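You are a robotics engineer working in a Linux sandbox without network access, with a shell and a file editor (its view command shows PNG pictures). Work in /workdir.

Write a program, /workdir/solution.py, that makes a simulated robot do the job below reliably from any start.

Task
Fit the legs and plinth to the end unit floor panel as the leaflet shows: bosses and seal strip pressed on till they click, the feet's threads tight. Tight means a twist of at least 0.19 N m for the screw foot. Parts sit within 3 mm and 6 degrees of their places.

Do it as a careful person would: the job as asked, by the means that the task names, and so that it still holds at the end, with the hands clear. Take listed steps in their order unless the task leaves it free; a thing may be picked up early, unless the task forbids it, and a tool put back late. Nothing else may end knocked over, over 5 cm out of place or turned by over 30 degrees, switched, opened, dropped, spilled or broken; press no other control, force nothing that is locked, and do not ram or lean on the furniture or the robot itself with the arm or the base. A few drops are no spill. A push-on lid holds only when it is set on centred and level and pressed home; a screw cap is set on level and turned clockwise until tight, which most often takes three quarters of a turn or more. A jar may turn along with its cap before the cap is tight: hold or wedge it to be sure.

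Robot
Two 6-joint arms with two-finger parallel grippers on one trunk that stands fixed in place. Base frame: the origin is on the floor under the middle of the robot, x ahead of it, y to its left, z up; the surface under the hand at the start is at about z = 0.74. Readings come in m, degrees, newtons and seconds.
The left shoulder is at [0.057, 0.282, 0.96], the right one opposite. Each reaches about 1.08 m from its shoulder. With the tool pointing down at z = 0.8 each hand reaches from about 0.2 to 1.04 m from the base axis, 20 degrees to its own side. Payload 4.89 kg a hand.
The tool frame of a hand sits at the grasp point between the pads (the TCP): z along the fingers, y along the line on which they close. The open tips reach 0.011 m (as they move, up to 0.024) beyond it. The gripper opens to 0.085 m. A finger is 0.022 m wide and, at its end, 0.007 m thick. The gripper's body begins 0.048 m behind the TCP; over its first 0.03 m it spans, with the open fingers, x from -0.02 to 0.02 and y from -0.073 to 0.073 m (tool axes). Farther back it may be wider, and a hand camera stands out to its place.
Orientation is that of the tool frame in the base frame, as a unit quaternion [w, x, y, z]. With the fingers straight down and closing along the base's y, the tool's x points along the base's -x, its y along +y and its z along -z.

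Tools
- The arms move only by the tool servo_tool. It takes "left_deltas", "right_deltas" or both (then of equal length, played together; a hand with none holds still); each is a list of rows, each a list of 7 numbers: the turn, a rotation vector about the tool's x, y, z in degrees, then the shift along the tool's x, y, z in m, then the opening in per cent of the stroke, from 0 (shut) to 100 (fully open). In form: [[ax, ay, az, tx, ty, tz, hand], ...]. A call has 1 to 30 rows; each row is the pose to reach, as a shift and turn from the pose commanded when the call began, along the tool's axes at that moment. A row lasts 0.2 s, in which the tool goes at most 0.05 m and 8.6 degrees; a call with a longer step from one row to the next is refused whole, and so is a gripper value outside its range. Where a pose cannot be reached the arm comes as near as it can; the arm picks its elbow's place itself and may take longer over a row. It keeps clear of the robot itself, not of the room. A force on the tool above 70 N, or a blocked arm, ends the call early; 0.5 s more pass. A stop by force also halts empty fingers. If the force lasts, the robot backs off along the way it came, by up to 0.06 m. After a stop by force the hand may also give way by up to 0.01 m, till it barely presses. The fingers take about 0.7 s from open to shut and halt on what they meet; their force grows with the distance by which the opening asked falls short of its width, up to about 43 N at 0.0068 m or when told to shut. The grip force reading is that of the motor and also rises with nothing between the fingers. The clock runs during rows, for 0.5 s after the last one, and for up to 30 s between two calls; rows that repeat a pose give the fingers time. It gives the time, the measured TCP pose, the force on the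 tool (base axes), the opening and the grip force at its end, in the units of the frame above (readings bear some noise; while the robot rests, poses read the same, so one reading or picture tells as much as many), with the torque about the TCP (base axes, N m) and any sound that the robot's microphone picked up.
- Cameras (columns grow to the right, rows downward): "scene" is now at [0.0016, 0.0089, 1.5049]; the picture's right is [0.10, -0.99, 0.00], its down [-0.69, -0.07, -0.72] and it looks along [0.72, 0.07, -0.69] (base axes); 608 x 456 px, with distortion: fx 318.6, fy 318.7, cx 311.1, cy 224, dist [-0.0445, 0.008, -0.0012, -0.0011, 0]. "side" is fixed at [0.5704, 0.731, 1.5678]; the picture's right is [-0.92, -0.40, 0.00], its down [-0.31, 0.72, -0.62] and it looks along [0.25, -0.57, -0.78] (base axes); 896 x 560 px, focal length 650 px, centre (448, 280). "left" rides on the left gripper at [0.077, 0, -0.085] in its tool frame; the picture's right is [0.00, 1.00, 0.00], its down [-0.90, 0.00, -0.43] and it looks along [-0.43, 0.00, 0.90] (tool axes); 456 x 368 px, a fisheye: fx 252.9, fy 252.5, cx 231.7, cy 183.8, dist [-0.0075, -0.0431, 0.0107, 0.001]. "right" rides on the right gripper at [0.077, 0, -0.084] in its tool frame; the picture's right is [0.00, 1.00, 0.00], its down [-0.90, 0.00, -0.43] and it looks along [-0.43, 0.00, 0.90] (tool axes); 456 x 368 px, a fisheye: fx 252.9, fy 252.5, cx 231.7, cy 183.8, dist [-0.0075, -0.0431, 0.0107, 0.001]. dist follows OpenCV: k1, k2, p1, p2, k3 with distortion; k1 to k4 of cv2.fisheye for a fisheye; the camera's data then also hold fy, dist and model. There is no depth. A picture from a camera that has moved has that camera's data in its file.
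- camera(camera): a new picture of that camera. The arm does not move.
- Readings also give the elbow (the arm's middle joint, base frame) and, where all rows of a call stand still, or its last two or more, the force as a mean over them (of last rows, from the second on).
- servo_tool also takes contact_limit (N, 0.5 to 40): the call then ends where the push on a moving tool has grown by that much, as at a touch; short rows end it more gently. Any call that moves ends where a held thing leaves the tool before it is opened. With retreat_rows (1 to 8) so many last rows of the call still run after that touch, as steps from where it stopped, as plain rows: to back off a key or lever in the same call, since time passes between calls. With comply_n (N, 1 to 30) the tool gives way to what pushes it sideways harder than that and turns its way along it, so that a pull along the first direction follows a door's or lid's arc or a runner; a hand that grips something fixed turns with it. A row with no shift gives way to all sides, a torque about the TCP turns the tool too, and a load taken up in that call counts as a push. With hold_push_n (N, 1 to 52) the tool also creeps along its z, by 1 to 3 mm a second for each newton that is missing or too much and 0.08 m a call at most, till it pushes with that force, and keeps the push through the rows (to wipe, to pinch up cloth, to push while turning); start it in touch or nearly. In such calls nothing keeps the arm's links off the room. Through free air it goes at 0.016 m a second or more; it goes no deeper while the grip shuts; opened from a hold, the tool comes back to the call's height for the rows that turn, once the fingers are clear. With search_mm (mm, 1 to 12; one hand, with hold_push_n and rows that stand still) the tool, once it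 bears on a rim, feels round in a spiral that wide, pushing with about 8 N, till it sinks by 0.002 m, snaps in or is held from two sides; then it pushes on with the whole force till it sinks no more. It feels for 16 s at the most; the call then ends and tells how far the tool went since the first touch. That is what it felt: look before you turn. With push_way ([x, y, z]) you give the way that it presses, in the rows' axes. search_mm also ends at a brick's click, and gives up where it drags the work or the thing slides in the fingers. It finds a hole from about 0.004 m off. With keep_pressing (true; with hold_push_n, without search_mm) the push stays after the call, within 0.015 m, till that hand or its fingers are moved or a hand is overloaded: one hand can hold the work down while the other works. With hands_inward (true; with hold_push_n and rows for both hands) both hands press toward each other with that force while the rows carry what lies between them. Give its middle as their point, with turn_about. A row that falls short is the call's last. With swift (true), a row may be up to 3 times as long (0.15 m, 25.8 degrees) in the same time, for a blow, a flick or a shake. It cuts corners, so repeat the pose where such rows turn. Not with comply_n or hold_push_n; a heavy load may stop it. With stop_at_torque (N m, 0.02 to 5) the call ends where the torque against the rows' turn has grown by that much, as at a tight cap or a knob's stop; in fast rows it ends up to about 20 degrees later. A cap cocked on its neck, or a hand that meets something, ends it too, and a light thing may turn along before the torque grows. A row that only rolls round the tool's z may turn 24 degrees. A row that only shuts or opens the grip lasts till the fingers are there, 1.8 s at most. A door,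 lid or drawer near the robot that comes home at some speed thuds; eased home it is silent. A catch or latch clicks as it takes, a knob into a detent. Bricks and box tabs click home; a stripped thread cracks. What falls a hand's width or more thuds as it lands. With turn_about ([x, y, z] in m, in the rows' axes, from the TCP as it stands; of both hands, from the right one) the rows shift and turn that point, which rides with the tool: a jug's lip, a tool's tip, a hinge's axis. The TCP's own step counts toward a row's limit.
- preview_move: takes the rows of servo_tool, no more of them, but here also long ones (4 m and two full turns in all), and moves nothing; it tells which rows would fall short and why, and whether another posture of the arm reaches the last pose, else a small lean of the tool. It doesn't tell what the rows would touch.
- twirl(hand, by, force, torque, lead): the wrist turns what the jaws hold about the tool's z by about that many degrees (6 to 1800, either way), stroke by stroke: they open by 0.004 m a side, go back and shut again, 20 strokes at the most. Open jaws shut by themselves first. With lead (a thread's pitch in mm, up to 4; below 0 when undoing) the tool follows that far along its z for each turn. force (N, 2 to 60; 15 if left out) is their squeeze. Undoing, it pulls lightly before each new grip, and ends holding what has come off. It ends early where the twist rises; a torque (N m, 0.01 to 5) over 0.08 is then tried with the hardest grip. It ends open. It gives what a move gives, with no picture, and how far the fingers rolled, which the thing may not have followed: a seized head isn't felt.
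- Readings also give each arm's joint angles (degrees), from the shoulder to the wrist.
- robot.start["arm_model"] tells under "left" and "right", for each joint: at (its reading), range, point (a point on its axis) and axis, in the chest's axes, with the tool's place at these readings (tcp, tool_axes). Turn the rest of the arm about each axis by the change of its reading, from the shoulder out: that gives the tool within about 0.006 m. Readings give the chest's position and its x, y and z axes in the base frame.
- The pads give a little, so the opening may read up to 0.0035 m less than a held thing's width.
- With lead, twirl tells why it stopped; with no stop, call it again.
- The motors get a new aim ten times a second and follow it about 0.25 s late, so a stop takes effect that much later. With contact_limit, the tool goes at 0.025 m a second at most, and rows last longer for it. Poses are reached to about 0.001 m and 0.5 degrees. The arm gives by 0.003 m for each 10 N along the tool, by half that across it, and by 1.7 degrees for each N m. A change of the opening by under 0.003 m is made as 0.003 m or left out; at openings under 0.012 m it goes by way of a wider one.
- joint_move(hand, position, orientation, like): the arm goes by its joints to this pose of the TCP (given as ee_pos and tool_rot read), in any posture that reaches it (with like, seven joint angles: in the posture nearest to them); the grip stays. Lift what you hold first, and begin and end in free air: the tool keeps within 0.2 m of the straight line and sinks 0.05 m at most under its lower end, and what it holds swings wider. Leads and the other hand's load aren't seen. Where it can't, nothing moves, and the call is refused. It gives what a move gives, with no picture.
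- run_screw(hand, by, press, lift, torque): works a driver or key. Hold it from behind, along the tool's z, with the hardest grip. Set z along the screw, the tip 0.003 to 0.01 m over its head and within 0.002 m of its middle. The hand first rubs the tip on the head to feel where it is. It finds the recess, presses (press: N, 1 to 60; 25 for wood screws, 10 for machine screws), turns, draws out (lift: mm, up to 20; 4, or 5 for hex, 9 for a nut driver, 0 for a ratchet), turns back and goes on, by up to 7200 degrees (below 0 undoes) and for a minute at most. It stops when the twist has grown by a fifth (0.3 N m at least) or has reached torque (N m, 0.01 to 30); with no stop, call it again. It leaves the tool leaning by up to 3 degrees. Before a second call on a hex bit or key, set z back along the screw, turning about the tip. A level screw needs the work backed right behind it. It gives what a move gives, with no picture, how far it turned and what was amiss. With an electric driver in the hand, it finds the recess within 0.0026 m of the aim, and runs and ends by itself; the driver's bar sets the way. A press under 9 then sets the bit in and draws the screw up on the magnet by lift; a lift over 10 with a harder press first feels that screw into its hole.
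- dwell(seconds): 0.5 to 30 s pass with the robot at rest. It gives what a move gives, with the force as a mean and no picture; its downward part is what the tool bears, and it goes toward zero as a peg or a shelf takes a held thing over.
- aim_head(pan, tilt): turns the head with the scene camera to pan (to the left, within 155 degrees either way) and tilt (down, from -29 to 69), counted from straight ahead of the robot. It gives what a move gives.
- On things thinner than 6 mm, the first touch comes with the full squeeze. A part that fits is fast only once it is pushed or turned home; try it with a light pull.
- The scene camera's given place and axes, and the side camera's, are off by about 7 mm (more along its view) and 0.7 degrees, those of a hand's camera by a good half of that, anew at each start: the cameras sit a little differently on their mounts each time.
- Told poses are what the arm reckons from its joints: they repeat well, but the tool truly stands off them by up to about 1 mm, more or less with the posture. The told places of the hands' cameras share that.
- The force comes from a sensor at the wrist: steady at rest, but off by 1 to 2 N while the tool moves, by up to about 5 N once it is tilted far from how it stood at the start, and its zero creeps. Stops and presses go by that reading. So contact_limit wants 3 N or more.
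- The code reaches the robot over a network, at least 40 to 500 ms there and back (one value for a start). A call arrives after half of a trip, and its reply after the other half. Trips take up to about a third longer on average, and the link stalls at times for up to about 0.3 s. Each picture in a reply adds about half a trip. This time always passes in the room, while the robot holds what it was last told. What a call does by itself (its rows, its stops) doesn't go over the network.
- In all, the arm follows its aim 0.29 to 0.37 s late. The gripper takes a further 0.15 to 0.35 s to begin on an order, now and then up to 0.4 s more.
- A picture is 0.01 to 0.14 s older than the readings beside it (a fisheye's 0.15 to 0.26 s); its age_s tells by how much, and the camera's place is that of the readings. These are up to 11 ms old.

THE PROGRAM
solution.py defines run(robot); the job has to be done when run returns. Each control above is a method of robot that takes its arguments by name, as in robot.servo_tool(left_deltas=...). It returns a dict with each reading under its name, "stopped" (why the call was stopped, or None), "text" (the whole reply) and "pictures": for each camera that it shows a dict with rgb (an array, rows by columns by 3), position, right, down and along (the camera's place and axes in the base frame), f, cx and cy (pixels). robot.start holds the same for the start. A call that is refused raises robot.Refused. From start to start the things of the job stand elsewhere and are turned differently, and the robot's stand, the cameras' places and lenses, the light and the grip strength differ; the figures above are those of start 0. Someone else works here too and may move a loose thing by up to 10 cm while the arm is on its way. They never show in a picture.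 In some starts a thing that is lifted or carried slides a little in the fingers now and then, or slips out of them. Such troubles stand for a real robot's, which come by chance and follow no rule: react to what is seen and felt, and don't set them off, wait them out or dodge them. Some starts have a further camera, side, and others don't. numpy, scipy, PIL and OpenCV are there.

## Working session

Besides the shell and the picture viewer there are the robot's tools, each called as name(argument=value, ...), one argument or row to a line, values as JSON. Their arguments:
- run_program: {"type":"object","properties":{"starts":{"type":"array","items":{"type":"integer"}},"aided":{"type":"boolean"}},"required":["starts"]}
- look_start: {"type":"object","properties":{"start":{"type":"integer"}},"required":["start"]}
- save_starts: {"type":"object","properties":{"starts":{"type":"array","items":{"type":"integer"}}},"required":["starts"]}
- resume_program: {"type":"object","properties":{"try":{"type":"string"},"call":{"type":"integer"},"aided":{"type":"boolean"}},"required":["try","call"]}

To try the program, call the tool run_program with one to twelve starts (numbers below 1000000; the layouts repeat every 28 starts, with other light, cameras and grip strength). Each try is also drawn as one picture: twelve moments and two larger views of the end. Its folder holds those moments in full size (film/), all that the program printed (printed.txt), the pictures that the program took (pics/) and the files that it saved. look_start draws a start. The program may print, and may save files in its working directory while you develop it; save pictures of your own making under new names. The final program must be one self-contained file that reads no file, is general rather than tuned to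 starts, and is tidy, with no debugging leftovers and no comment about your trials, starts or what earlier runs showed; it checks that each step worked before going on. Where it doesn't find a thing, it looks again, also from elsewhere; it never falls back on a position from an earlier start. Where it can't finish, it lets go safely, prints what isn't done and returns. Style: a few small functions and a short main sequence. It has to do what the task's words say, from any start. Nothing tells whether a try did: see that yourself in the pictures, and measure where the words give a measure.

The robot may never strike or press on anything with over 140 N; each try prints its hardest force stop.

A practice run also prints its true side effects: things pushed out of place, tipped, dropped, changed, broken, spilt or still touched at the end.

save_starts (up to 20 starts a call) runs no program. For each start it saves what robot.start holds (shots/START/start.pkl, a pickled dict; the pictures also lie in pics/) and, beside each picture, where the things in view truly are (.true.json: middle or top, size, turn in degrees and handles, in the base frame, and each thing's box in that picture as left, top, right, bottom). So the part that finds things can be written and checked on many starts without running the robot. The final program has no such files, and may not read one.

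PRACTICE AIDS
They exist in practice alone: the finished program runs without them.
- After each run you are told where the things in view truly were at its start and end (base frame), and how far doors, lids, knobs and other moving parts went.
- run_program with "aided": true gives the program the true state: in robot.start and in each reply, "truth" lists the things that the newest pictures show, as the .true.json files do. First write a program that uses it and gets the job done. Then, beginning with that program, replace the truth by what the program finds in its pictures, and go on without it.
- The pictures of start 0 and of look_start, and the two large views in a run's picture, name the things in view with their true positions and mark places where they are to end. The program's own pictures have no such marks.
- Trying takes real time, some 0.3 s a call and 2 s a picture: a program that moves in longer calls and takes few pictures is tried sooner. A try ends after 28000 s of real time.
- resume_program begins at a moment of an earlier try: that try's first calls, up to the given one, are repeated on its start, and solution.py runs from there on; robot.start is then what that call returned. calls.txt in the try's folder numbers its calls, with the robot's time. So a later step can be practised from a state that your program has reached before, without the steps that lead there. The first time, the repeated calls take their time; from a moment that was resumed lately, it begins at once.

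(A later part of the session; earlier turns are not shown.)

```bash
cd /workdir; cat src/f_arm.py src/g_cell.py
```

```text
# ---------------------------------------------------------------- the arms

UPPER_ARM, FOREARM, INSET, WRIST, TOOL = 0.425, 0.392, 0.134, 0.1, 0.242
LONGEST = UPPER_ARM + FOREARM - 0.006
CRUISE = TABLE + 0.17
HAND_POINTS = {}


class Trouble(Exception):
    """A step did not work."""


def hand_points(opening):
    key = round(opening / 0.002)
    if key not in HAND_POINTS:
        solids = hand_solids(key * 0.002) + CAMERA_SOLIDS
        points = lattice(solids, 0.011)
        HAND_POINTS[key] = points[distance(solids, points) > -0.002]
    return HAND_POINTS[key]


def eased(count):
    """Shares of the way that start and end gently."""
    t = np.arange(1, count + 1) / count
    return 0.5 * t + 0.5 * t * t * (3 - 2 * t)


class Arm:
    """One arm with its hand and camera. A posture is: the heading of the arm's plane, the reach and height of the
    wrist in that plane, and the wrist's pitch, swing and roll."""

    def __init__(self, robot, name, readings):
        self.robot, self.name, self.readings = robot, name, readings
        self.side = 1 if name == "left" else -1
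        self.shoulder = np.array(readings["chest position"]) + robot.start["arm_model"][name]["point"][0]
        self.mount = np.eye(4)
        self.asked = STROKE

    @property
    def pose(self):
        T = shift(*self.readings[self.name + "_ee_pos"])
        T[:3, :3] = Rotation.from_quat(np.roll(self.readings[self.name + "_tool_rot"], -1)).as_matrix()
        return T

    @property
    def opening(self):
        return min(self.readings[self.name + "_gripper_width"], STROKE)

    @property
    def force(self):
        return np.array(self.readings[self.name + "_contact_force"])

    def posture(self, T):
        z = T[:3, 2]
        w = T[:3, 3] - TOOL * z - self.shoulder
        way = np.arctan2(w[1], w[0]) + self.side * np.arcsin(min(1, INSET / np.hypot(w[0], w[1])))
        ahead, across = np.array([np.cos(way), np.sin(way), 0]), np.array([-np.sin(way), np.cos(way), 0])
        a = unit(np.cross(z, across))
        p = w - WRIST * a
        pitch, roll = np.arctan2(a[2], a @ ahead), np.arctan2(-np.cross(z, a) @ T[:3, 0], -a @ T[:3, 0])
        return np.array([np.degrees(way), p @ ahead, p[2], *np.degrees([pitch, np.arcsin(z @ across), roll])])

    def pose_at(self, q):
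        wrist = shift(*self.shoulder) @ turn(Z, q[0]) @ shift(q[1], -self.side * INSET, q[2]) @ turn(Y, -q[3])
        return wrist @ shift(WRIST) @ turn(X, q[4]) @ DOWN @ turn(Z, q[5]) @ shift(z=TOOL)

    def slack(self, T):
        """How far the pose lies within the arm's reach, in m; below zero it is out of reach."""
        q = self.posture(T)
        return min(LONGEST - np.hypot(q[1], q[2]), q[1] - 0.2, (173 - abs(q[5])) / 500, (65 - abs(q[4])) / 500)

    def link_points(self, T):
        """Points on the axes of the forearm and of the wrist's housings."""
        q = self.posture(T)
        plane = shift(*self.shoulder) @ turn(Z, q[0])
        span = min(np.hypot(q[1], q[2]), LONGEST)
        rise = np.arctan2(q[2], q[1]) + np.arccos((UPPER_ARM ** 2 + span ** 2 - FOREARM ** 2) / (2 * UPPER_ARM * span))
        elbow, end, cap, p = apply(plane, [[UPPER_ARM * np.cos(rise), 0, UPPER_ARM * np.sin(rise)], [q[1], 0, q[2]],
                                           [q[1], self.side * 0.02, q[2]], [q[1], -self.side * INSET, q[2]]])
        w = T[:3, 3] - TOOL * T[:3, 2]
        links = [(elbow, end, 12), (cap, p, 6), (p - 0.3 * (w - p), w, 5), (w - 0.03 * T[:3, 2], w + 0.05 * T[:3, 2], 3)]
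        return np.vstack([np.linspace(*link) for link in links])

    def clearance(self, T, opening, room, load=None):
        """The least gap between the room and the arm, its hand and the points of its load (tool frame)."""
        points = hand_points(opening) if load is None else np.vstack([hand_points(opening), load])
        return min(room.gap(apply(T, points)), room.gap(self.link_points(T)) - 0.047)

    def call(self, control, **arguments):
        reply = getattr(self.robot, control)(**arguments)
        self.readings.update(reply)
        return reply

    def play(self, poses, opening=None, **options):
        """Runs through poses, a row each, with the fingers at an opening (m)."""
        self.asked = self.asked if opening is None else float(np.clip(opening, 0, STROKE))
        while True:
            rows = []
            for T in poses[:30]:
                v = as_vector(inv(self.pose) @ T)
                if np.linalg.norm(v[3:]) > 170:
                    break
                rows.append([*map(float, v[3:]), *map(float, v[:3]), 100 * self.asked / STROKE])
            reply = self.call("servo_tool", **{self.name + "_deltas": rows}, **options)
            poses = poses[len(rows):]
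            if not poses or reply["stopped"]:
                return reply

    def straight(self, goal, step=0.02):
        start = self.pose
        v = as_vector(inv(start) @ goal)
        count = int(1.3 * max(np.linalg.norm(v[:3]) / step, np.linalg.norm(v[3:]) / 6)) + 1
        return [start @ nudge(v * t) for t in eased(count)]

    def line(self, goal, opening=None, step=0.02, **options):
        return self.play(self.straight(goal, step), opening, **options)

    def fingers(self, opening):
        return self.play([self.pose], opening)

    def press(self, force, rows=8, **options):
        return self.play([self.pose] * rows, hold_push_n=force, push_way=list(map(float, -self.pose[2, :3])), **options)

    def sweep(self, postures):
        """Poses along a chain of postures, spaced as rows."""
        chain = np.vstack([np.linspace(a, b, 12, endpoint=False) for a, b in zip(postures, postures[1:])] + [postures[-1]])
        poses = [self.pose_at(q) for q in chain]
        steps = np.array([as_vector(inv(a) @ b) for a, b in zip(poses, poses[1:])])
        time = np.r_[0, np.cumsum(np.maximum(np.linalg.norm(steps[:, :3], axis=1) / 0.047,
                                             np.linalg.norm(steps[:, 3:], axis=1) / 8.1) + 1e-6)]
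        marks = time[-1] * eased(int(1.27 * time[-1]) + 1)
        return [self.pose_at([np.interp(t, time, column) for column in chain.T]) for t in marks]

    def route(self, goal, opening, room, load=None):
        """Rows that lead to the goal clear of the room: directly, or by way of raised postures."""
        ends = [self.posture(self.pose), self.posture(goal)]
        gaps = [self.clearance(T, opening, room, load) for T in (self.pose, goal)]

        def raised(q, height, back):
            height = max(q[2], min(q[2] + height, 0.45))
            return np.r_[q[0], min(q[1] - back, np.sqrt(max(LONGEST, np.hypot(*q[1:3])) ** 2 - height ** 2)), height, q[3:]]

        def clear(T):
            away = [T[:3, 3] - end[:3, 3] for end in (self.pose, goal)]
            wanted = min([0.02] + [0.7 * gap - 0.001 + 0.15 * np.linalg.norm(d) for gap, d in zip(gaps, away)])
            high = T[2, 3] > CRUISE or any(d[2] > np.hypot(d[0], d[1]) - 0.03 for d in away)
            return high and self.clearance(T, opening, room, load) > wanted

        lifts = sorted(itertools.product((0, 0.05, 0.1, 0.17, 0.25), (0, 0.05, 0.1, 0.17, 0.25), (0, 0.06, 0.15)),
                       key=lambda c: c[0] + c[1] + 4 * c[2])
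        for first, last, back in lifts:
            poses = self.sweep([ends[0], raised(ends[0], first, back), raised(ends[1], last, back), ends[1]])
            halfway = (a @ nudge(as_vector(inv(a) @ b) / 2) for a, b in zip([self.pose] + poses, poses))
            if all(map(clear, itertools.chain(poses, halfway))):
                return poses
        raise Trouble("no clear way for the %s arm" % self.name)

    def travel(self, goal, room, opening=None, load=None):
        width = self.opening if opening is None else max(opening, self.opening)
        reply = self.play(self.route(goal, width, room, load), opening)
        if np.linalg.norm(self.pose[:3, 3] - goal[:3, 3]) > 0.01:
            raise Trouble("the %s arm was stopped: %s" % (self.name, reply["stopped"]))

    def look(self):
        self.call("dwell", seconds=0.5)
        picture = self.robot.camera(camera=self.name)["pictures"][self.name]
        return View(picture, self.mount, placed(self.pose, hand_solids(self.opening)))


def aimed(eye, target, way=None):
    """The tool pose that puts the hand's camera at the eye, with the target in the free part of its picture."""
    along = unit(np.asarray(target, float) - eye)
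    way = heading(along) if way is None else way
    right = unit(np.cross(turn(Z, way)[:3, 0] + 0.5 * Z, along))
    camera = shift(*eye)
    camera[:3, :3] = np.column_stack([right, np.cross(along, right), along])
    return camera @ turn(X, -8) @ inv(CAMERA)


# ---------------------------------------------------------------- the workplace

SEEN = 0.45
UNKNOWN_FURNITURE = [box(0.52, 1.5, -1, 1, 0.6, 0.895), box(1.1, 1.5, -1, 1, 0.6, 1.02)]
# For the left hand: its camera's place, the spot that it looks at, and its heading; y counts from the panel.
OUTLOOKS = [((0.58, 0.29, 1.1), (0.72, 0.27), 0), ((0.8, 0.27, 1.08), (0.88, 0.2), -30),
            ((0.94, 0.17, 1.06), (0.93, 0.16), -130), ((0.72, 0.2, 1.02), (0.78, 0.03), -75),
            ((0.68, -0.03, 1.02), (0.8, 0.1), 45)]


def furniture(board):
    """What stands fixed around the board's stand: a higher bench on the left, and the leaflets behind."""
    at = shift(*board[:2, 3], TABLE)
    leaflets = placed(shift(0.053) @ turn(Y, 30), [box(0, 0.05, 0.05, 0.49, 0, 0.31)]) + placed(
        shift(0.04) @ turn(Y, 20), [box(0, 0.1, -0.8, 0.05, 0, 0.2)]) + [box(0.085, 0.4, -0.8, 0.05, 0, 0.28)]
    bench = [box(-0.46, 0.5, 0.52, 1.2, -0.1, 0.14), box(-0.14, 0.5, 0.59, 1.2, 0.14, 0.19), box(0.17, 0.5, 0.52, 1.2, 0.14, 0.35)]
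    return placed(at, leaflets + bench)


class Cell:
    """The arms, and what is known of the things on the table."""

    def __init__(self, robot):
        self.readings = dict(robot.start)
        self.arms = [Arm(robot, name, self.readings) for name in ("left", "right")]
        self.parts, self.clutter, self.hold = [], cKDTree(np.zeros((1, 3))), None
        self.furniture = UNKNOWN_FURNITURE

    def all(self, shape):
        return [part for part in self.parts if part.shape is shape]

    @property
    def panel(self):
        return self.all(PANEL)[0]

    @property
    def board(self):
        return self.all(BOARD)[0]

    def others(self, *ignored):
        return solids_of(part for part in self.parts if part not in ignored)

    def room(self, *ignored):
        return Room(self.furniture + self.others(*ignored), self.clutter)

    def rest(self, arm):
        goal = shift(0.45, arm.side * 0.42, 1.05) @ DOWN
        if np.linalg.norm(arm.pose[:3, 3] - goal[:3, 3]) > 0.02:
            arm.travel(goal, self.room())

    def make_way(self, arm):
        self.rest(self.arms[self.arms[0] is arm])

    def look_from(self, arm, eye, target, way):
        """A picture from about there, in a list; the list is empty if the hand cannot get there."""
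        goal = aimed(np.array(eye), (*target, TABLE + 0.02), way)
        for _ in range(30):
            if arm.slack(goal) < 0.003:
                goal = shift(*0.01 * unit(arm.shoulder - goal[:3, 3])[:2]) @ goal
        self.make_way(arm)
        try:
            arm.travel(goal, self.room(), STROKE)
        except Trouble:
            return []
        return [arm.look()]

    def move_panel(self, pose):
        change = pose @ inv(self.panel.pose)
        for part in self.parts:
            if part.fitted or part is self.panel:
                part.pose = change @ part.pose


def find_panel(cell, views):
    """Finds the panel, or follows it if it has been moved."""
    if cell.parts:
        pose, score = settle(PANEL, cell.panel.pose, views, cell.others(cell.panel))
        log("panel still there? %.2f" % score, mm(inv(cell.panel.pose) @ pose))
        if score > SEEN:
            return cell.move_panel(pose)
    found = discover(Volume(views, (0.6, -0.35), (1.0, 0.45)), {PANEL: 1}, [], True, 0.25)
    if not found:
        raise Trouble("the floor panel was not found")
    if any(part.fitted for part in cell.parts):
        ways = (found[0].pose, found[0].pose @ turn(Z, 180))
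        cell.move_panel(max(ways, key=lambda pose: pose[:3, 0] @ cell.panel.pose[:3, 0]))
    else:
        cell.parts[:1] = found


def find_parts(cell, views):
    """Keeps the loose parts that are still where they were, and searches for the others."""
    for part in cell.parts[1:]:
        if not part.fitted:
            part.pose, score = settle(part.shape, part.pose, best_views(views, part.pose, part.shape, 4), cell.others(part))
            log("  still there?", part.shape.name, "%.2f" % score)
            if score < SEEN:
                cell.parts.remove(part)
    y = cell.panel.pose[1, 3]
    volume = Volume(views, (0.595, y - 0.5), (1.03, y + 0.44))
    for usual, least in ((True, SEEN), (False, 0.33)):
        for group in ([BOARD], [TUBE, FOOT, BOSS, RING], [STRIP, GRILLE]):
            wanted = {shape: KIT[shape] - len(cell.all(shape)) for shape in group}
            found = discover(volume, wanted, cell.parts, usual, least)
            log("  found", usual, [(p.shape.name, round(p.score, 2), p.pose[:3, 3].round(3).tolist(), round(tilt(p.pose))) for p in found])
            cell.parts += found
    cell.clutter = volume.clutter()


def survey(cell, aside=0.0):
    """Looks the table over with both hands, from places shifted by aside, and finds the parts."""
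    views = {arm: cell.look_from(arm, (0.64 + aside, 0.15 * arm.side, 1.14), (0.78, 0.15 * arm.side), 0)
             for arm in cell.arms[::-1]}
    find_panel(cell, sum(views.values(), []))
    y = cell.panel.pose[1, 3]
    for arm in cell.arms:
        for (ex, ey, ez), (x, across), way in OUTLOOKS:
            eye = ex + aside, y + (ey + aside) * arm.side, ez
            views[arm] += cell.look_from(arm, eye, (x, y + across * arm.side), way * arm.side)
        if not any(part.fitted for part in cell.parts):
            arm.mount, cell.panel.pose, _ = calibrate(views[arm], cell.panel.pose)
            for view in views[arm]:
                view.mount = arm.mount
    views = sum(views.values(), [])
    cell.move_panel(settle(PANEL, cell.panel.pose, views, cell.others(cell.panel))[0])
    find_parts(cell, views)
    if cell.all(BOARD) and cell.furniture is UNKNOWN_FURNITURE:
        cell.furniture = furniture(cell.board.pose)
```

```bash
cd /workdir; cat src/h_plan.py src/i_skills.py
```

```text
# ---------------------------------------------------------------- choosing grips

# pose: the tool in the part's frame; width: of the part there; spare: how much wider the fingers come in
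Grip = namedtuple("Grip", "pose width spare cost")
Move = namedtuple("Move", "cost arm part grip start goal")

ORDER = [BOSS, TUBE, RING, BOARD, GRILLE, STRIP, FOOT]
# How far a part is lifted off its place, and how far it goes down into its seat.
LIFT = {BOSS: 0.03, TUBE: 0.04, FOOT: 0.035, RING: 0.03, BOARD: 0.035, GRILLE: 0.03, STRIP: 0.03}
ENTRY = {BOSS: 0.011, TUBE: 0.028, FOOT: 0.032, RING: 0.103, BOARD: 0.019, GRILLE: 0.05, STRIP: 0.01}
BACK_OFF = 0.055
LEANS = (0, -10, 10, -20, 20, -30, 30, -40, 40, -50, 50, 60)


def seats(shape):
    """Where the parts of a kind belong, in the panel's frame."""
    heights = {BOSS: 0, TUBE: 0.005, RING: 0.032, FOOT: 0.1025}
    if shape in heights:
        return [shift(x, y, heights[shape]) for x, y in LEGS[:KIT[shape]]]
    return [shift(0.0915, 0, {BOARD: 0, GRILLE: 0.09, STRIP: 0.13}[shape])]


def pinches(width, low, top, leans=LEANS, spare=0.018, at=np.eye(4), cost=0.0):
    """Grips across y that reach down to the height low; what the pads cover below top is centred on the z axis."""
    tip = tip_reach(width)
    for lean in leans:
        tool = DOWN @ turn(Y, lean)
        pad = apply(tool, lattice([box(-0.011, 0.011, 0, 0, tip - 0.037, tip)], 0.002))
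        rise = low - pad[:, 2].min()
        pose = at @ shift(-pad[pad[:, 2] + rise < top, 0].mean(), 0, rise) @ tool
        yield Grip(pose, width, spare, cost + (lean / 30) ** 2 + 0.3 * (lean > 0))


def grips(shape):
    if shape is BOSS:
        return [*pinches(0.0414, 0.008, 0.0315, LEANS[:-1])]
    if shape is TUBE:
        return [*pinches(0.0326, 0.1, 0.13)]
    if shape is FOOT:
        return [*pinches(0.0554, 0.028, 0.0415)]
    if shape is RING:
        # Well leant, so that the tube passes the palm; with the camera on top, which then looks down the tube.
        ends = [grip for way in (90, -90)
                for grip in pinches(0.0655, 0.0015, 0.011, (40, 45, 50), 0.014, shift(0.012) @ turn(Z, way))]
        return ends + [grip for way in (0, 30, -30) for half in (0, 180)
                       for grip in pinches(0.041, 0.0015, 0.0125, (0, -20, 20, 45), 0.014, turn(Z, way + half), 0.5)]
    if shape is GRILLE:
        return [*pinches(0.022, 0.02, 0.04, LEANS, 0.022, turn(Z, 90))]
    if shape is STRIP:
        return [grip for y in (0, 0.03, -0.03, 0.06, -0.06)
                for grip in pinches(0.021, 0.0015, 0.012, LEANS[:-3], at=shift(y=y) @ turn(Z, 90), cost=abs(y) * 15)]
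    # The board is held from inside its notch by opening the fingers, or by its faces under the notch.
    inside = [Grip(shift(-0.006, 0, 0.14) @ turn(Z, half) @ DOWN @ turn(Y, sign * lean) @ shift(z=0.018), 0.062, -0.008,
                   lean / 30 + half / 100) for half, sign in ((0, -1), (180, 1)) for lean in range(20, 50, 5)]
    return inside + [grip for way in (90, -90) for grip in pinches(0.016, 0.065, 0.09, (0, 10), at=turn(Z, way))]


def alike(shape, pose):
    """The poses that look and fit the same."""
    return [pose @ turn(Z, way) for way in range(0, 360, shape.period or 15)]


def takes(part):
    """(cost, pose): how a part may be taken. The light grille tips over a little to suit the fingers."""
    about = shift(z=0.03)
    tips = (0, 10, -10, 20, -20, 30, -30) if part.shape is GRILLE else (0,)
    return [(abs(tip) / 6, pose @ about @ turn(Y, tip) @ inv(about)) for pose in alike(part.shape, part.pose) for tip in tips]


def leaves(shape, goal):
    """(cost, pose): where a part may be let go. A ring slides down the last of its tube by itself."""
    heights = (0,) if shape is RING else (0,)
    return [(300 * height, shift(z=height) @ pose) for pose in alike(shape, goal) for height in heights]


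def stance(arm, grip, poses, top, room, limit):
    """The cheapest (cost, pose) at which the arm can take or leave a part, and raise it to the height top."""
    ranked = []
    for cost, pose in poses:
        tool = pose @ grip.pose
        stops = [tool, shift(z=top - pose[2, 3]) @ tool, tool @ shift(z=-BACK_OFF)]
        slack = min(arm.slack(T) for T in stops)
        if slack > 0.002:
            q = arm.posture(tool)
            ranked.append((cost + 0.5 * (q[5] / 180) ** 2 + (q[4] / 90) ** 2 + 30 * max(0, 0.02 - slack), pose, stops))
    best, opening = (limit, None), min(grip.width + grip.spare, STROKE)
    for cost, pose, stops in sorted(ranked, key=lambda entry: entry[0]):
        gap = 1.0
        for T in stops:
            if gap > 0.002 and cost + 200 * max(0, 0.012 - gap) < best[0]:
                gap = min(gap, arm.clearance(T, opening, room))
        cost += 200 * max(0, 0.012 - gap)
        if gap > 0.002 and cost < best[0]:
            cost += room.crowding(apply(stops[0], hand_points(opening)))
            best = (cost, pose) if cost < best[0] else best
    return best


def best_move(arms, part, goals, entry, room, limit=20.0):
    """The cheapest way to bring the part to one of the goals (cost, pose) with a single grip, or None."""
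    best, top = None, min(pose[2, 3] for _, pose in goals) + entry + 0.012
    for grip, arm in itertools.product(sorted(grips(part.shape), key=lambda g: g.cost), arms):
        first, start = stance(arm, grip, takes(part), part.pose[2, 3] + LIFT[part.shape], room, limit - grip.cost)
        if start is not None:
            last, goal = stance(arm, grip, goals, top, room, limit - grip.cost - first)
            if goal is not None:
                limit = grip.cost + first + last
                best = Move(limit, arm, part, grip, start, goal)
    return best


def fitting_move(cell, part, seat, start=None, limit=20.0):
    """The best move to the seat, from where the part is or from start, once the earlier steps are done."""
    earlier = ORDER[:ORDER.index(part.shape)]
    done = [Part(shape, cell.panel.pose @ place) for shape in earlier for place in seats(shape)]
    rest = [other for other in cell.parts if other is not part and other.shape not in earlier]
    room = Room(cell.furniture + solids_of(done + rest), cell.clutter)
    there = part if start is None else Part(part.shape, start)
    return best_move(cell.arms, there, leaves(part.shape, cell.panel.pose @ seat), ENTRY[part.shape], room, limit)


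def stopovers(shape):
    """Places on the panel where a part can wait for a better grip."""
    if shape is BOARD:
        return [seats(BOARD)[0] @ turn(Z, 180)]
    ways = {GRILLE: (0, 25, -25), RING: (90, -90, 60, -60, 120, -120)}.get(shape, (0,))
    return [shift(x, 0, -shape.points[:, 2].min()) @ turn(Z, way) for x in (-0.014, -0.065, 0.014, 0.06) for way in ways]


def stopover_move(cell, part, seat, limit):
    """The first of two moves by way of a stopover, with the cost of both; None if that is over the limit."""
    best, room = None, cell.room(part)
    for spot in stopovers(part.shape):
        spot = cell.panel.pose @ spot
        if distance(cell.others(part, cell.panel), apply(spot, part.shape.points)).min() > 0.003:
            second = fitting_move(cell, part, seat, spot, limit)
            goals = [(0, pose) for pose in alike(part.shape, spot)]
            first = second and best_move(cell.arms, part, goals, 0.02, room, limit - second.cost)
            if first:
                limit = first.cost + second.cost
                best = first._replace(cost=limit)
    return best


def best_reach(cell, part, options):
    """The cheapest way to grip a fitted part where it is."""
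    best, limit = None, 20.0
    for grip, arm in itertools.product(sorted(options, key=lambda g: g.cost), cell.arms):
        poses = [(0, pose) for pose in alike(part.shape, part.pose)]
        cost, pose = stance(arm, grip, poses, part.pose[2, 3], cell.room(part), limit - grip.cost)
        if pose is not None:
            limit = grip.cost + cost
            best = Move(limit, arm, part, grip, pose, pose)
    return best


def peg_grips():
    return [grip for way in (0, 20, -20, 40, -40) for half in (0, 180)
            for grip in pinches(0.006, 0.017, 0.03, LEANS[:7], 0.02, shift(0.043) @ turn(Z, way + half), abs(way) / 60)]


# ---------------------------------------------------------------- taking, carrying and letting go

class Hold:
    """A part in a hand."""

    def __init__(self, arm, part, grip, pose):
        self.arm, self.part, self.grip = arm, part, grip
        self.offset = inv(arm.pose) @ pose

    @property
    def pose(self):
        return self.arm.pose @ self.offset

    @property
    def firm(self):
        return abs(self.arm.opening - self.grip.width) < 0.005

    def check(self):
        if not self.firm:
            raise Trouble("the %s is not in the fingers" % self.part.shape.name)

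    def move(self, pose, **options):
        reply = self.arm.line(pose @ inv(self.offset), **options)
        self.check()
        return reply

    def push(self, force, rows=8, **options):
        """Presses straight down; tells whether something clicked."""
        return clicked(self.arm.press(force, rows, **options))

    def height(self, goal):
        return self.pose[2, 3] - goal[2, 3]


def clicked(reply):
    return any(line.startswith("heard") and ("snap" in line or "click" in line) for line in reply["text"].splitlines())


def reach(cell, move):
    """Brings the fingers round a part, with a last look at it on the way."""
    arm, part, grip = move.arm, move.part, move.grip
    tool = move.start @ grip.pose
    cell.make_way(arm)
    arm.travel(tool @ shift(z=-BACK_OFF), cell.room(), grip.width + grip.spare)
    view = arm.look()
    pose, score = settle(part.shape, part.pose, [view], cell.others(part))
    log("k%d" % keep("hover", view, parts=dump(cell), index=cell.parts.index(part), pose=pose), "reach", part.shape.name, arm.name, "cost %.1f score %.2f" % (move.cost, score), "moved", mm(shift(*-part.pose[:3, 3]) @ pose @ inv(part.pose) @ shift(*part.pose[:3, 3])), "at", pose[:3, 3])
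    if score < 0.3:
        raise Trouble("the %s is not where it was" % part.shape.name)
    tool, part.pose = pose @ inv(part.pose) @ tool, pose
    arm.line(tool @ shift(z=-0.8 * BACK_OFF))
    arm.line(tool, contact_limit=5 if grip.spare < 0 else 8)
    return tool


def pick(cell, move):
    arm, part, grip = move.arm, move.part, move.grip
    tool = reach(cell, move)
    arm.fingers(STROKE if grip.spare < 0 else 0)
    hold = cell.hold = Hold(arm, part, grip, tool @ inv(grip.pose))
    log("  width", arm.opening, "off", 1000 * as_vector(inv(tool) @ arm.pose)[:3], arm.force)
    hold.check()
    hold.move(shift(z=LIFT[part.shape]) @ hold.pose, step=0.01)
    return hold


def carry(cell, hold, pose):
    load = apply(hold.offset, hold.part.shape.points)
    hold.arm.travel(pose @ inv(hold.offset), cell.room(hold.part), load=load)
    hold.check()


def inspect(cell, hold):
    """Takes a picture and finds how the part really sits in the fingers."""
    view, shape, tool = hold.arm.look(), hold.part.shape, hold.arm.pose
    spread = [0.004, 0.0005, 0.004 if shape.period != 180 else 0.0007, 1, 5, 8 if shape is RING else 1]
    pose, score = fit(shape, hold.pose, [view], spread, tool, (8, 6, 4, 3, 2, 2))
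    log("  k%d held %.2f" % (keep("held", view, parts=dump(cell), index=cell.parts.index(hold.part), nominal=hold.pose, pose=pose, tool=tool), score), mm(inv(tool) @ pose @ inv(hold.pose) @ tool))
    hold.offset = inv(tool) @ pose
    return view


def let_go(cell, hold):
    arm = hold.arm
    hold.part.pose, cell.hold = hold.pose, None
    arm.fingers(hold.grip.width + hold.grip.spare)
    arm.line(arm.pose @ shift(z=-BACK_OFF))


def park(cell, move):
    """Sets a part down at a stopover."""
    hold = pick(cell, move)
    carry(cell, hold, shift(z=0.03) @ move.goal)
    inspect(cell, hold)
    hold.move(shift(z=0.006) @ move.goal)
    hold.move(shift(z=-0.003) @ move.goal, contact_limit=4)
    log("  parked at", 1000 * hold.height(move.goal), hold.arm.force)
    let_go(cell, hold)
    hold.part.pose = move.goal


def sight_assembly(cell, view, others):
    """Corrects the place of the panel, with all that is fitted to it, by a picture; returns the fit's score."""
    panel = cell.panel.pose
    fitted = [part for part in cell.parts if part.fitted]
    whole = Shape("assembly", PANEL.solids + placed(inv(panel), solids_of(fitted)), None, PANEL.marks, step=0.004)
    others = others + cell.others(cell.panel, *fitted, cell.hold and cell.hold.part)
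    pose, score = fit(whole, panel, [view], [0.003, 0.003, 0.001, 0.1, 0.1, 1], others=others)
    log("  assembly %.2f" % score, mm(inv(panel) @ pose))
    return pose, score


def line_up(cell, hold, goal):
    """Brings the part over its seat, and corrects the goal by a look at what it goes onto."""
    shape = hold.part.shape
    carry(cell, hold, shift(z=ENTRY[shape] + 0.014) @ goal)
    view = inspect(cell, hold)
    held = placed(hold.pose, shape.solids)
    change = sight_assembly(cell, view, held)[0] @ inv(cell.panel.pose)
    if shape in (GRILLE, STRIP):
        pose, score = fit(BOARD, change @ cell.board.pose, [view], [0.002, 0.002, 0.0001, 0.05, 0.05, 1],
                          others=held + cell.others(cell.board, hold.part))
        log("  board %.2f" % score, mm(inv(change @ cell.board.pose) @ pose))
        change = pose @ inv(cell.board.pose)
    goal = change @ goal
    hold.move(shift(z=ENTRY[shape] + 0.007) @ goal)
    return goal
```

```bash
cd /workdir; cat ex5.py; echo ------; cat ex8.py; echo ------; cat t_plan.py; echo -----; cat t_x.py; echo ----; cat mock.py; cat truths.py; cat off.py; cat mont.py
```

```text
def fit_one(cell, shape, seat, force):
    loose=[p for p in cell.all(shape) if not p.fitted]
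    move=best_move(cell,loose,[cell.panel.pose@seat]); rel=inv(cell.panel.pose)@move.goal
    hold=pick(cell,move); arm=hold.arm
    carry(cell,hold,shift(z=ENTRY[shape]+0.012)@move.goal)
    view=inspect(cell,hold)
    P,s=settle(PANEL,cell.panel.pose,[view],cell.others(cell.panel))
    log('  panel',s,as_vector(inv(cell.panel.pose)@P)*[1e3,1e3,1e3,1,1,1])
    goal=P@rel
    arm.line(hold.tool_for(shift(z=ENTRY[shape]+0.003)@goal))
    def where(t): log('  ',t,(hold.pose[:3,3]-goal[:3,3])*1000,'F',arm.force,'w',arm.opening)
    where('above')
    arm.line(hold.tool_for(shift(z=-0.003)@goal),contact_limit=6); where('touch')
    if hold.pose[2,3]-goal[2,3]>ENTRY[shape]-0.004:
        arm.play([arm.pose]*3,hold_push_n=force,search_mm=3,push_way=hold.down()); where('search')
    else:
        arm.play([arm.pose]*8,hold_push_n=force,push_way=hold.down()); where('push')
    let_go(cell,hold); hold.part.pose=cell.panel.pose@seat; hold.part.fitted=True
    v=arm.look(); p,s=fit(shape,hold.part.pose,[v],[.003,.003,.003,2,2,1],others=cell.others(hold.part)); log('  after',s,as_vector(inv(hold.part.pose)@p)*[1e3,1e3,1e3,1,1,1])
def run(robot):
    cell,resumed=restore(robot)
    if not resumed:
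        survey(cell); save(cell,'survey')
        print([(p.shape.name[-5:],round(p.score,2)) for p in cell.parts], os.getcwd(), os.path.exists('/workdir/NOTES.md'))
    for shape,f in ((BOSS,30),(TUBE,15)):
        for s in sorted(seats(shape),key=lambda s:-np.linalg.norm((cell.panel.pose@s)[:2,3]-cell.arms[0].shoulder[:2])):
            fit_one(cell,shape,s,f)
        save(cell,shape.name)
------
def where(hold,goal,t): log('  ',t,(hold.pose[:3,3]-goal[:3,3])*1000,'F',hold.arm.force,'w',hold.arm.opening)
def best(cell,shape,seat):
    m=None
    for p in [p for p in cell.all(shape) if not p.fitted]: m=fitting_move(cell,p,seat,limit=m.cost if m else 20) or m
    return m
def after(cell,part,arm,sp):
    v=arm.look(); p,s=fit(part.shape,part.pose,[v],sp,others=cell.others(part)); log('  after k%d'%keep('after',v,parts=dump(cell),index=cell.parts.index(part),pose=p),s,mm(inv(part.pose)@p)); return p
def grab(cell,shape,s):
    for k in range(3):
        try:
            m=best(cell,shape,s); return m,pick(cell,m)
        except Trouble as t:
            log('TROUBLE',str(t)); cell.hold=None; survey(cell)
def run(robot):
    cell,resumed=restore(robot); P=cell.panel.pose
    for t in cell.all(TUBE): t.pose=shift(z=0.002)@t.pose
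    for a in cell.arms: log(mm(a.mount))
    for p in cell.parts: p.was,p.fitted=p.fitted,False
    Q=[p for p in cell.parts if p.was]
    for p in Q: p.fitted=True
    cell.board.pose=shift(.983,-.1495,.746); cell.furniture=furniture(cell.board.pose)
    g=cell.all(GRILLE)[0]
    park(cell,stopover_move(cell,g,seats(GRILLE)[0],20))
    for s in seats(RING):
        m,hold=grab(cell,RING,s); arm=hold.arm; goal=line_up(cell,hold,P@s); where(hold,goal,'above')
        hold.move(shift(z=(m.goal-P@s)[2,3])@goal,contact_limit=5); where(hold,goal,'down')
        if hold.height(goal)>0.095:
            hold.push(6,3,search_mm=4); where(hold,goal,'search'); hold.move(shift(z=(m.goal-P@s)[2,3]-hold.height(goal))@hold.pose,contact_limit=5); where(hold,goal,'down')
        arm.look(); truth(cell,'ring'); arm.fingers(0.046); let_go(cell,hold); m.part.pose=P@s; m.part.fitted=True
        m.part.pose=after(cell,m.part,arm,[.001,.001,.003,1,1,8]); truth(cell,'ring')
    for ring,s in ((r,min(seats(RING),key=lambda s:np.linalg.norm((P@s-r.pose)[:3,3]))) for r in cell.all(RING)):
        m=best_reach(cell,ring,peg_grips()); arm=m.arm
        tool=reach(cell,m); arm.fingers(0); log('peg',arm.opening,arm.force)
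        arm.line(P@s@m.grip.pose); log('  turned',arm.force); arm.fingers(0.026); arm.line(arm.pose@shift(z=-BACK_OFF)); ring.pose=P@s
        after(cell,ring,arm,[.001,.001,.003,1,1,8]); truth(cell,'ring')
    save(cell,'rings')
    s=seats(BOARD)[0]; m,hold=grab(cell,BOARD,s); arm=hold.arm; goal=line_up(cell,hold,P@s); where(hold,goal,'above')
    hold.move(shift(z=-0.004)@goal,contact_limit=7); where(hold,goal,'down')
    if abs(hold.height(goal))>0.004: return
    let_go(cell,hold); m.part.pose=P@s; m.part.fitted=True
    m.part.pose=after(cell,m.part,arm,[.002,.002,.002,1,1,1]); truth(cell,'ring','board')
    save(cell,'board')
    s=seats(GRILLE)[0]; m,hold=grab(cell,GRILLE,s); arm=hold.arm; goal=line_up(cell,hold,m.goal); where(hold,goal,'above')
    hold.move(shift(z=-0.003)@goal,contact_limit=5); where(hold,goal,'down')
    if hold.height(goal)>0.04: hold.push(8,3,search_mm=3); where(hold,goal,'search')
    hold.move(shift(z=-0.003-hold.height(goal))@hold.pose,contact_limit=7); where(hold,goal,'down')
    hold.push(8); where(hold,goal,'push')
    let_go(cell,hold); m.part.pose=P@s; m.part.fitted=True
    after(cell,m.part,arm,[.002,.002,.002,1,1,1]); truth(cell,'grille','board')
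    save(cell,'grille')
    s=seats(STRIP)[0]; m,hold=grab(cell,STRIP,s); arm=hold.arm; goal=line_up(cell,hold,m.goal); where(hold,goal,'above')
    hold.move(shift(z=-0.003)@goal,contact_limit=5); where(hold,goal,'down'); arm.look()
    for f in (10,20,30):
        c=hold.push(f); where(hold,goal,'push %d'%f)
        if c: break
    let_go(cell,hold); m.part.pose=P@s; m.part.fitted=True
    after(cell,m.part,arm,[.002,.002,.002,1,1,1]); truth(cell,'strip','board'); arm.robot.camera(camera='side')
    save(cell,'strip')
------
from off import *
from mock import Mock
import time
NAMES={'end unit floor panel':PANEL,'leg boss':BOSS,'leg tube':TUBE,'screw foot':FOOT,'plinth peg ring':RING,'notched plinth board':BOARD,'plinth vent grille':GRILLE}
def truecell(n,rng=None):
    r=Mock(n); cell=Cell(r); rng=rng or np.random.default_rng(n)
    for t in r.start['truth']:
        sh=NAMES[t['name']]; R=turn(Z,t['yaw']+90)@turn(Y,t['tilt']); c=(sh.points.min(0)+sh.points.max(0))/2
        cell.parts.append(Part(sh,shift(*t['centre'])@R@shift(*-c)))
    cell.parts.append(Part(STRIP,shift(cell.panel.pose[0,3]-0.155,cell.panel.pose[1,3],TABLE)))
    B=cell.all(BOARD)[0].pose; cell.furniture=furniture(B)
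    cell.parts.append(Part(FOOT,shift(0.906,B[1,3]-0.247,TABLE)))
    if any(overlap(cell.parts[-1],p) for p in cell.parts[:-1]): cell.parts[-1].pose=shift(0.965,B[1,3]-0.13,TABLE)
    return cell
def lean(m): return round(np.degrees(np.arctan2(m.grip.pose[:3,2]@unit(np.cross(m.grip.pose[:3,1],-Z)),-m.grip.pose[2,2])))
def fmt(m): return f'{m.arm.name[0]}{lean(m)}:{m.cost:.1f}' if m else 'XXX'
def both_ways(cell,p,s):
    m=fitting_move(cell,p,s); o=p.shape.name.split()[-1]+' '+fmt(m)
    if not m or m.cost>5:
        m=stopover_move(cell,p,s,m.cost-1 if m else 20); o+=' park '+fmt(m)
        if m:
            o+=' tip%.0f x%.0f'%(tilt(m.start),1000*(inv(cell.panel.pose)@m.goal)[0,3]); p.pose=m.goal; o+=' then '+fmt(fitting_move(cell,p,s))
    return o
if __name__=='__main__':
  for n in map(int,sys.argv[1:]):
    cell=truecell(n); out=[]; t0=time.time(); P=cell.panel.pose
    for sh in ORDER:
        if sh is TUBE:
            for x in (STRIP,GRILLE): out.append(both_ways(cell,cell.all(x)[0],seats(x)[0]))
        if sh is BOARD: out.append(both_ways(cell,cell.board,seats(sh)[0]))
        o=[]
        for s in seats(sh):
            best=None
            for p in [p for p in cell.all(sh) if not p.fitted]: best=fitting_move(cell,p,s,limit=best.cost if best else 20) or best
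            p=best.part if best else p; p.pose=P@s; p.fitted=True; o.append(fmt(best))
        out.append(sh.name.split()[-1]+' '+' '.join(o))
    print(n,' | '.join(out),round(time.time()-t0),flush=True)
-----
from t_plan import *
for n in map(int,sys.argv[1:]):
    cell=truecell(n); out=[]; t0=time.time(); P=cell.panel.pose
    for sh in (BOSS,TUBE):
        if sh is TUBE: print(n,[both_ways(cell,cell.all(x)[0],seats(x)[0]) for x in (STRIP,GRILLE)],end=' ')
        for p,s in zip(cell.all(sh),seats(sh)): p.pose=P@s; p.fitted=True
    for s in seats(RING):
        best=None; loose=[p for p in cell.all(RING) if not p.fitted]
        for p in loose: best=fitting_move(cell,p,s,limit=best.cost if best else 20) or best
        o=fmt(best)
        if not best or best.cost>8:
            alt=None
            for p in loose: alt=stopover_move(cell,p,s,alt.cost if alt else 20) or alt
            o+=' park '+fmt(alt)
            if alt: o+=' x%.0f'%(1000*(inv(P)@alt.goal)[0,3]); alt.part.pose=alt.goal; best=fitting_move(cell,alt.part,s); o+=' then '+fmt(best)
        if best: o+=' w%.0f h%.0f'%(best.grip.width*1000,1000*(best.goal-P@s)[2,3])
        p=best.part if best else p; p.pose=P@s; p.fitted=True; out.append(o)
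    print(n,' | '.join(out),round(time.time()-t0),flush=True)
----
import pickle,numpy as np
from scipy.spatial.transform import Rotation as Rot
from truths import things
class Mock:
    class Refused(Exception): pass
    def __init__(s,n):
        s.start=pickle.load(open(f'/workdir/shots/{n}/start.pkl','rb')); s.start['truth']=things(n); s.d=dict(s.start); s.calls=0
    def servo_tool(s,**k):
        s.calls+=1
        for h in('left','right'):
            rows=k.get(h+'_deltas')
            if rows is None: continue
            assert 1<=len(rows)<=30
            r=np.array([[0]*7]+rows); R=Rot.from_rotvec(r[:,:3],degrees=True)
            assert np.linalg.norm(np.diff(r[:,3:6],axis=0),axis=1).max()<=0.05,np.linalg.norm(np.diff(r[:,3:6],axis=0),axis=1).max()
            assert np.degrees((R[:-1].inv()*R[1:]).magnitude()).max()<=8.6,np.degrees((R[:-1].inv()*R[1:]).magnitude()).max()
            R0=Rot.from_quat(np.roll(s.d[h+'_tool_rot'],-1))
            s.d[h+'_ee_pos']=list(np.array(s.d[h+'_ee_pos'])+R0.apply(r[-1,3:6])); s.d[h+'_tool_rot']=list(np.roll((R0*R[-1]).as_quat(),1))
            s.d[h+'_gripper_width']=r[-1,6]*0.00085; s.d['time_s']=round(s.d['time_s']+0.2*len(rows)+0.8,1)
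        return dict(s.d)
    def camera(s,camera): return dict(s.d)
import json,glob,pickle,sys
def things(s):
    out=[]
    for f in sorted(glob.glob(f'shots/{s}/pics/*.true.json')):
        for t in json.load(open(f))['things']:
            if not any(o['name']==t['name'] and o['centre']==t['centre'] for o in out): out.append(t)
    return sorted(out,key=lambda t:t['name'])
if __name__=='__main__':
  for s in sys.argv[1:]:
    d=pickle.load(open(f'shots/{s}/start.pkl','rb'))
    print('START',s,d['left_ee_pos'],d['right_ee_pos'],d['chest position'],d['head pan, tilt'],list(d['pictures']))
    for t in things(s): print('   ',t['name'],t['centre'],t['size'],t['yaw'],t['tilt'],t['foot_top_z'],{k:v for k,v in t.items() if k not in('name','centre','size','yaw','tilt','foot_top_z','box')} or '')
import json,glob,sys
for f in sorted(glob.glob('/workdir/src/[a-z]_*.py')): exec(compile(open(f).read(),f,'exec'))
def loadp(path):
    p=json.load(open(path.replace('.png','.json'))); p['rgb']=cv2.imread(path)[:,:,::-1].copy(); return p
def loadv(path,mount,opening=0.085):
    p=loadp(path); v=View(p,mount); v.name=path
    if p.get('model')=='fisheye': v.blockers=placed(v.told@inv(CAMERA),hand_solids(opening))
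    return v
def overlay(v,items,scale=2,crop=True,gam=0.7):
    im=(255*(np.asarray(v.lens['rgb'])[:,:,::-1]/255.)**gam).astype(np.uint8)
    im=cv2.resize(im,None,fx=scale,fy=scale,interpolation=cv2.INTER_CUBIC); al=[]
    for sh,T in items:
        _,uv,_=v.contour(sh,T); al.append(uv)
        for u in (uv+0.5)*scale-0.5: cv2.circle(im,(int(round(u[0])),int(round(u[1]))),1,(0,0,255),-1)
    al=np.vstack(al)
    if crop and len(al):
        lo=np.maximum((al.min(0)-12)*scale,0).astype(int); hi=((al.max(0)+12)*scale).astype(int); im=im[lo[1]:hi[1],lo[0]:hi[0]]
    return im
from mont import mont
def shapefit(fn,par,poses,views,pspread,mounts=None,reaches=(6,4,3,2,2,2),step=0.002,fixed=(),mspread=(0.004,)*3+(0.5,)*3):
    """offline: fit shape parameters, several poses and (optionally) camera mounts"""
    names=[k for k in par if k not in fixed]; hs=list(mounts or [])
    sp=np.r_[[0.003]*len(names),np.tile(pspread,len(poses)),np.tile(mspread,len(hs))]; x=np.zeros(len(sp))
    def unpack(x):
        p=dict(par); p.update({k:par[k]+x[i] for i,k in enumerate(names)}); o=len(names)
        Ts=[shift(*T[:3,3])@nudge(x[o+6*i:o+6*i+6])@shift(*-T[:3,3])@T for i,T in enumerate(poses)]; o+=6*len(poses)
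        return p,Ts,{h:mounts[h]@nudge(x[o+6*i:o+6*i+6]) for i,h in enumerate(hs)}
    for reach in reaches:
        p,Ts,Ms=unpack(x); sh=Shape(*fn(p),step=step); R=[];E=[];W=[]
        alt=[unpack(x+d) for d in np.diag(sp*1e-3)]; ash=[Shape(*fn(a[0])) for a in alt]
        for v in views:
            h=v.name.split('_')[-1][:-4]
            if h in Ms: v.mount=Ms[h]
            for j,T in enumerate(Ts):
              for k,s in enumerate(sh.drawn):
                one=Shape(sh.solids,step=step); one.drawn=[s]
                pts,uv,n=v.contour(one,T)
                if len(pts)<2: continue
                e,c=v.edges(uv,n,reach); loc=apply(inv(s.pose),pts)/(s.half+1e-12); cols=[]
                for a,b in zip(alt,ash):
                    q=apply(a[1][j]@b.drawn[k].pose,loc*(b.drawn[k].half+1e-12))
                    cols.append(((v.pixels(apply(inv(v.told@a[2].get(h,v.mount)),q))-uv)*n).sum(1)*1e3)
                R.append(np.column_stack(cols));E.append(e);W.append(c)
        J,e,c=np.vstack(R),np.concatenate(E),np.concatenate(W); st=np.zeros(len(x))
        for width in (reach,0.5*reach,0.3*reach,0.3*reach):
            w=c**2/(1+((e-J@st)/width)**2)**2
            st=np.linalg.solve(J.T@(w[:,None]*J)+np.eye(len(x)),J.T@(w*e)-x/sp)
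        x=x+st*sp
    p,Ts,Ms=unpack(x); print('med|e|',np.median(np.abs(e-J@st)).round(2),len(e),{k:round(float(v)*1000,1) for k,v in p.items()})
    for T in Ts: print('   ',np.round(T[:3,3],4),np.round(as_vector(T)[3:],2))
    for h in Ms:
        print('   mount',h,np.round(as_vector(Ms[h])*[1e3,1e3,1e3,1,1,1],2))
    for v in views:
        h=v.name.split('_')[-1][:-4]
        if h in Ms: v.mount=Ms[h]
    return Shape(*fn(p)),Ts,Ms
def multifit(mk,par,items,reaches=(5,4,3,2,2,2),fixed=()):
    """items: (view, pose, spread(6, in pose's own frame)); shared shape parameters"""
    names=[k for k in par if k not in fixed]; n=len(names); sp=np.r_[[.002]*n,np.concatenate([i[2] for i in items])]; x=np.zeros(len(sp))
    def P(x): return {**par,**{k:par[k]+x[i] for i,k in enumerate(names)}}
    for reach in reaches:
        sh=mk(P(x)); ash=[mk(P(x+d)) for d in np.diag(sp*1e-3)[:n]]; R=[];E=[];W=[]
        for j,(vw,T0,_) in enumerate(items):
            o=n+6*j; T=T0@nudge(x[o:o+6])
            for k,s in enumerate(sh.drawn):
                keep=sh.drawn; sh.drawn=[s]; pts,uv,nr=vw.contour(sh,T); sh.drawn=keep
                if len(pts)<2: continue
                e,c=vw.edges(uv,nr,reach); loc=apply(inv(s.pose),pts)/(s.half+1e-12); J=np.zeros((len(pts),len(x)))
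                for i,b in enumerate(ash): J[:,i]=((vw.project(apply(T@b.drawn[k].pose,loc*(b.drawn[k].half+1e-12)))-uv)*nr).sum(1)*1e3
                for i in range(6): J[:,o+i]=((vw.project(apply(T0@nudge(x[o:o+6]+np.eye(6)[i]*sp[o+i]*1e-3),pts))-uv)*nr).sum(1)*1e3
                R.append(J);E.append(e);W.append(c)
        J,e,c=np.vstack(R),np.concatenate(E),np.concatenate(W); st=np.zeros(len(x))
        for width in (reach,.5*reach,.3*reach,.3*reach):
            w=c**2/(1+((e-J@st)/width)**2)**2; st=np.linalg.solve(J.T@(w[:,None]*J)+np.eye(len(x)),J.T@(w*e)-x/sp)
        x=x+st*sp
    print('med',np.median(np.abs(e-J@st)).round(2),{k:round(float(a)*1000,2) for k,a in P(x).items()})
    print((x[n:].reshape(-1,6)*[1e3,1e3,1e3,1,1,1]).round(2))
    return mk(P(x)),[it[1]@nudge(x[n+6*j:n+6*j+6]) for j,it in enumerate(items)]
import pickle
SHAPES={s.name:s for s in KIT}
def loadk(path):
    d=pickle.load(open(path,'rb')); lens=dict(d['lens'],rgb=cv2.imdecode(np.frombuffer(d['png'],np.uint8),1)[:,:,::-1].copy())
    d['view']=View(lens,d['mount'],[Solid(*b) for b in d['blockers']]); d['view'].name=path; ps=[]
    for n,T,f in d.get('parts',()): p=Part(SHAPES[n],T); p.fitted=f; ps.append(p)
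    d['parts']=ps; d['part']=ps[d['index']] if 'index' in d else None
    return d
import sys,cv2,numpy as np,glob
def mont(files,out,cols=3,scale=1.5,flip=True,crop=None):
    ims=[]
    for f in files:
        im=cv2.imread(f) if isinstance(f,str) else f
        if crop: im=im[crop[1]:crop[3],crop[0]:crop[2]]
        if flip: im=im[::-1,::-1]
        im=cv2.resize(np.ascontiguousarray(im),None,fx=scale,fy=scale,interpolation=cv2.INTER_CUBIC)
        if isinstance(f,str): cv2.putText(im,f.split('/')[-1][:-4],(5,18),0,0.6,(0,255,255),2)
        ims.append(im)
    h=max(i.shape[0] for i in ims); w=max(i.shape[1] for i in ims)
    ims=[cv2.copyMakeBorder(i,0,h-i.shape[0],0,w-i.shape[1],0) for i in ims]
    while len(ims)%cols: ims.append(ims[0]*0)
    cv2.imwrite(out,np.vstack([np.hstack(ims[i:i+cols]) for i in range(0,len(ims),cols)]))
if __name__=='__main__':
    d=sys.argv[1]; fs=[]
    for n in sys.argv[4:]: fs+=sorted(glob.glob(f'{d}/pics/{int(n):03d}_*.png'))
    mont(fs,'v/a.png',int(sys.argv[2]),abs(float(sys.argv[3])),float(sys.argv[3])>0)
```

```bash
cd /workdir; ls runs; ls v | head -50; ls runs/014*/ | head -40; tail -60 runs/014*/printed.txt | cut -c1-220
```

```text
002_start3
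004_start0
005_start2
006_start1
006_start15
006_start23
006_start7
007_start2
008_start2
009_start2
010_start2
011_start2
012_start2
013_start2
014_start2
a.png
all.png
b.png
leaf0.png
side0.png
side1.png
calls.txt
film
film.png
k001_hover.pkl
k002_held.pkl
k003_hover.pkl
k004_hover.pkl
k005_held.pkl
k006_after.pkl
k007_hover.pkl
k008_held.pkl
k009_after.pkl
pics
printed.txt
solution.py
k3 reach peg ring right cost 3.3 score 0.00 moved [ 0.55  0.5  -0.    0.   -0.    2.66] at [ 0.668  -0.2584  0.7396]
TROUBLE the peg ring is not where it was
panel still there? 0.71 [ 0.6657  0.0521  0.0268 -0.004  -0.0002 -0.025 ]
  still there? plinth board 0.50
  still there? screw foot 0.82
  still there? screw foot 0.75
  still there? screw foot 0.72
  still there? screw foot 0.69
  still there? peg ring 0.00
  still there? peg ring 0.49
  still there? seal strip 0.81
  still there? vent grille 0.69
  found True []
  found True [('peg ring', np.float64(0.59), [0.674, -0.327, 0.74], 0)]
  found True []
  found False []
  found False []
  found False []
k4 reach peg ring right cost 3.8 score 0.70 moved [-2.38 -0.48 -0.04 -0.   -0.    0.66] at [ 0.6716 -0.3274  0.7398]
    #203 458s servo_tool {'contact_limit': 8}  
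  width 0.0403 off [-0.0803  0.5722 -0.7872] [-0.1  0.3  0.8]
  k5 held 0.71 [-1.54  0.78  1.81 -0.62  1.41 -2.82]
  assembly 0.81 [ 0.82  1.38 -0.31 -0.01 -0.04  0.06]
   above [  0.18   0.03 110.47] F [ 0.4  0.1 -0.7] w 0.0403
    #211 477s servo_tool {'contact_limit': 5} stopped in row 2 (right hand): TOUCH 
   down [ 0.68  0.33 99.87] F [-0.2 -0.3  0.6] w 0.0403
    #212 494s servo_tool {'hold_push_n': 6, 'push_way': [0.19, 0.0, 0.98], 'search_mm': 4}  the right tool went since the first touch: [-0.0002, 0.0005, -0.0001]
   search [-0.03  0.92 99.6 ] F [ 0.3 -0.6  4.7] w 0.0403
    #213 496s servo_tool {'contact_limit': 5} stopped in row 1 (right hand): TOUCH 
   down [-0.06  0.81 99.77] F [ 0.3 -0.3  1.9] w 0.0403
      true plinth peg ring [0.844, 0.055, 0.907] yaw -91.0 tilt 1
  after k6 0.4222 [ 0.22  1.04  1.58 -0.28  0.09 -2.08]
      true plinth peg ring [0.844, 0.054, 0.907] yaw -90.0 tilt 0
k7 reach peg ring right cost 5.2 score 0.77 moved [-0.7247 -0.2165 -0.0642 -0.0016  0.0008  0.4658] at [ 0.7328 -0.4342  0.7396]
    #225 516s servo_tool {'contact_limit': 8}  
  width 0.0401 off [0.165  0.5942 0.1411] [0.1 0.4 0.6]
  k8 held 0.73 [-0.3323  1.0377  0.991  -0.6984 -0.6351 -0.6688]
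  assembly 0.69 [-1.0746 -0.2976 -0.3574  0.0221 -0.0514  0.0459]
   above [ -0.28  -0.25 109.77] F [ 0.   0.2 -0.3] w 0.0401
    #233 535s servo_tool {'contact_limit': 5}  
   down [ 0.53 -0.02 40.48] F [ 0.2  0.1 -0.3] w 0.0401
      true plinth peg ring [0.844, 0.054, 0.907] yaw -90.0 tilt 0
      true plinth peg ring [0.846, -0.156, 0.847] yaw -90.0 tilt 1
  after k9 0.7322 [ 0.16 -0.07  0.56  0.34  0.67  7.21]
      true plinth peg ring [0.844, 0.054, 0.907] yaw -90.0 tilt 0
      true plinth peg ring [0.845, -0.154, 0.806] yaw -83.0 tilt 0
    #241 546s servo_tool {} stopped in row 5 (right hand): the held thing left the tool; the commanded pose is now the measured one 
Traceback (most recent call last):
  File "solution.py", line 1273, in run
    tool=reach(cell,m); arm.fingers(0); log('peg',arm.opening,arm.force)
  File "solution.py", line 1111, in reach
    arm.travel(tool @ shift(z=-BACK_OFF), cell.room(), grip.width + grip.spare)
    ~~~~~~~~~~^^^^^^^^^^^^^^^^^^^^^^^^^^^^^^^^^^^^^^^^^^^^^^^^^^^^^^^^^^^^^^^^^
  File "solution.py", line 762, in travel
    raise Trouble("the %s arm was stopped: %s" % (self.name, reply["stopped"]))
<run_path>.Trouble: the right arm was stopped: stopped in row 5 (right hand): the held thing left the tool; the commanded pose is now the measured one
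```

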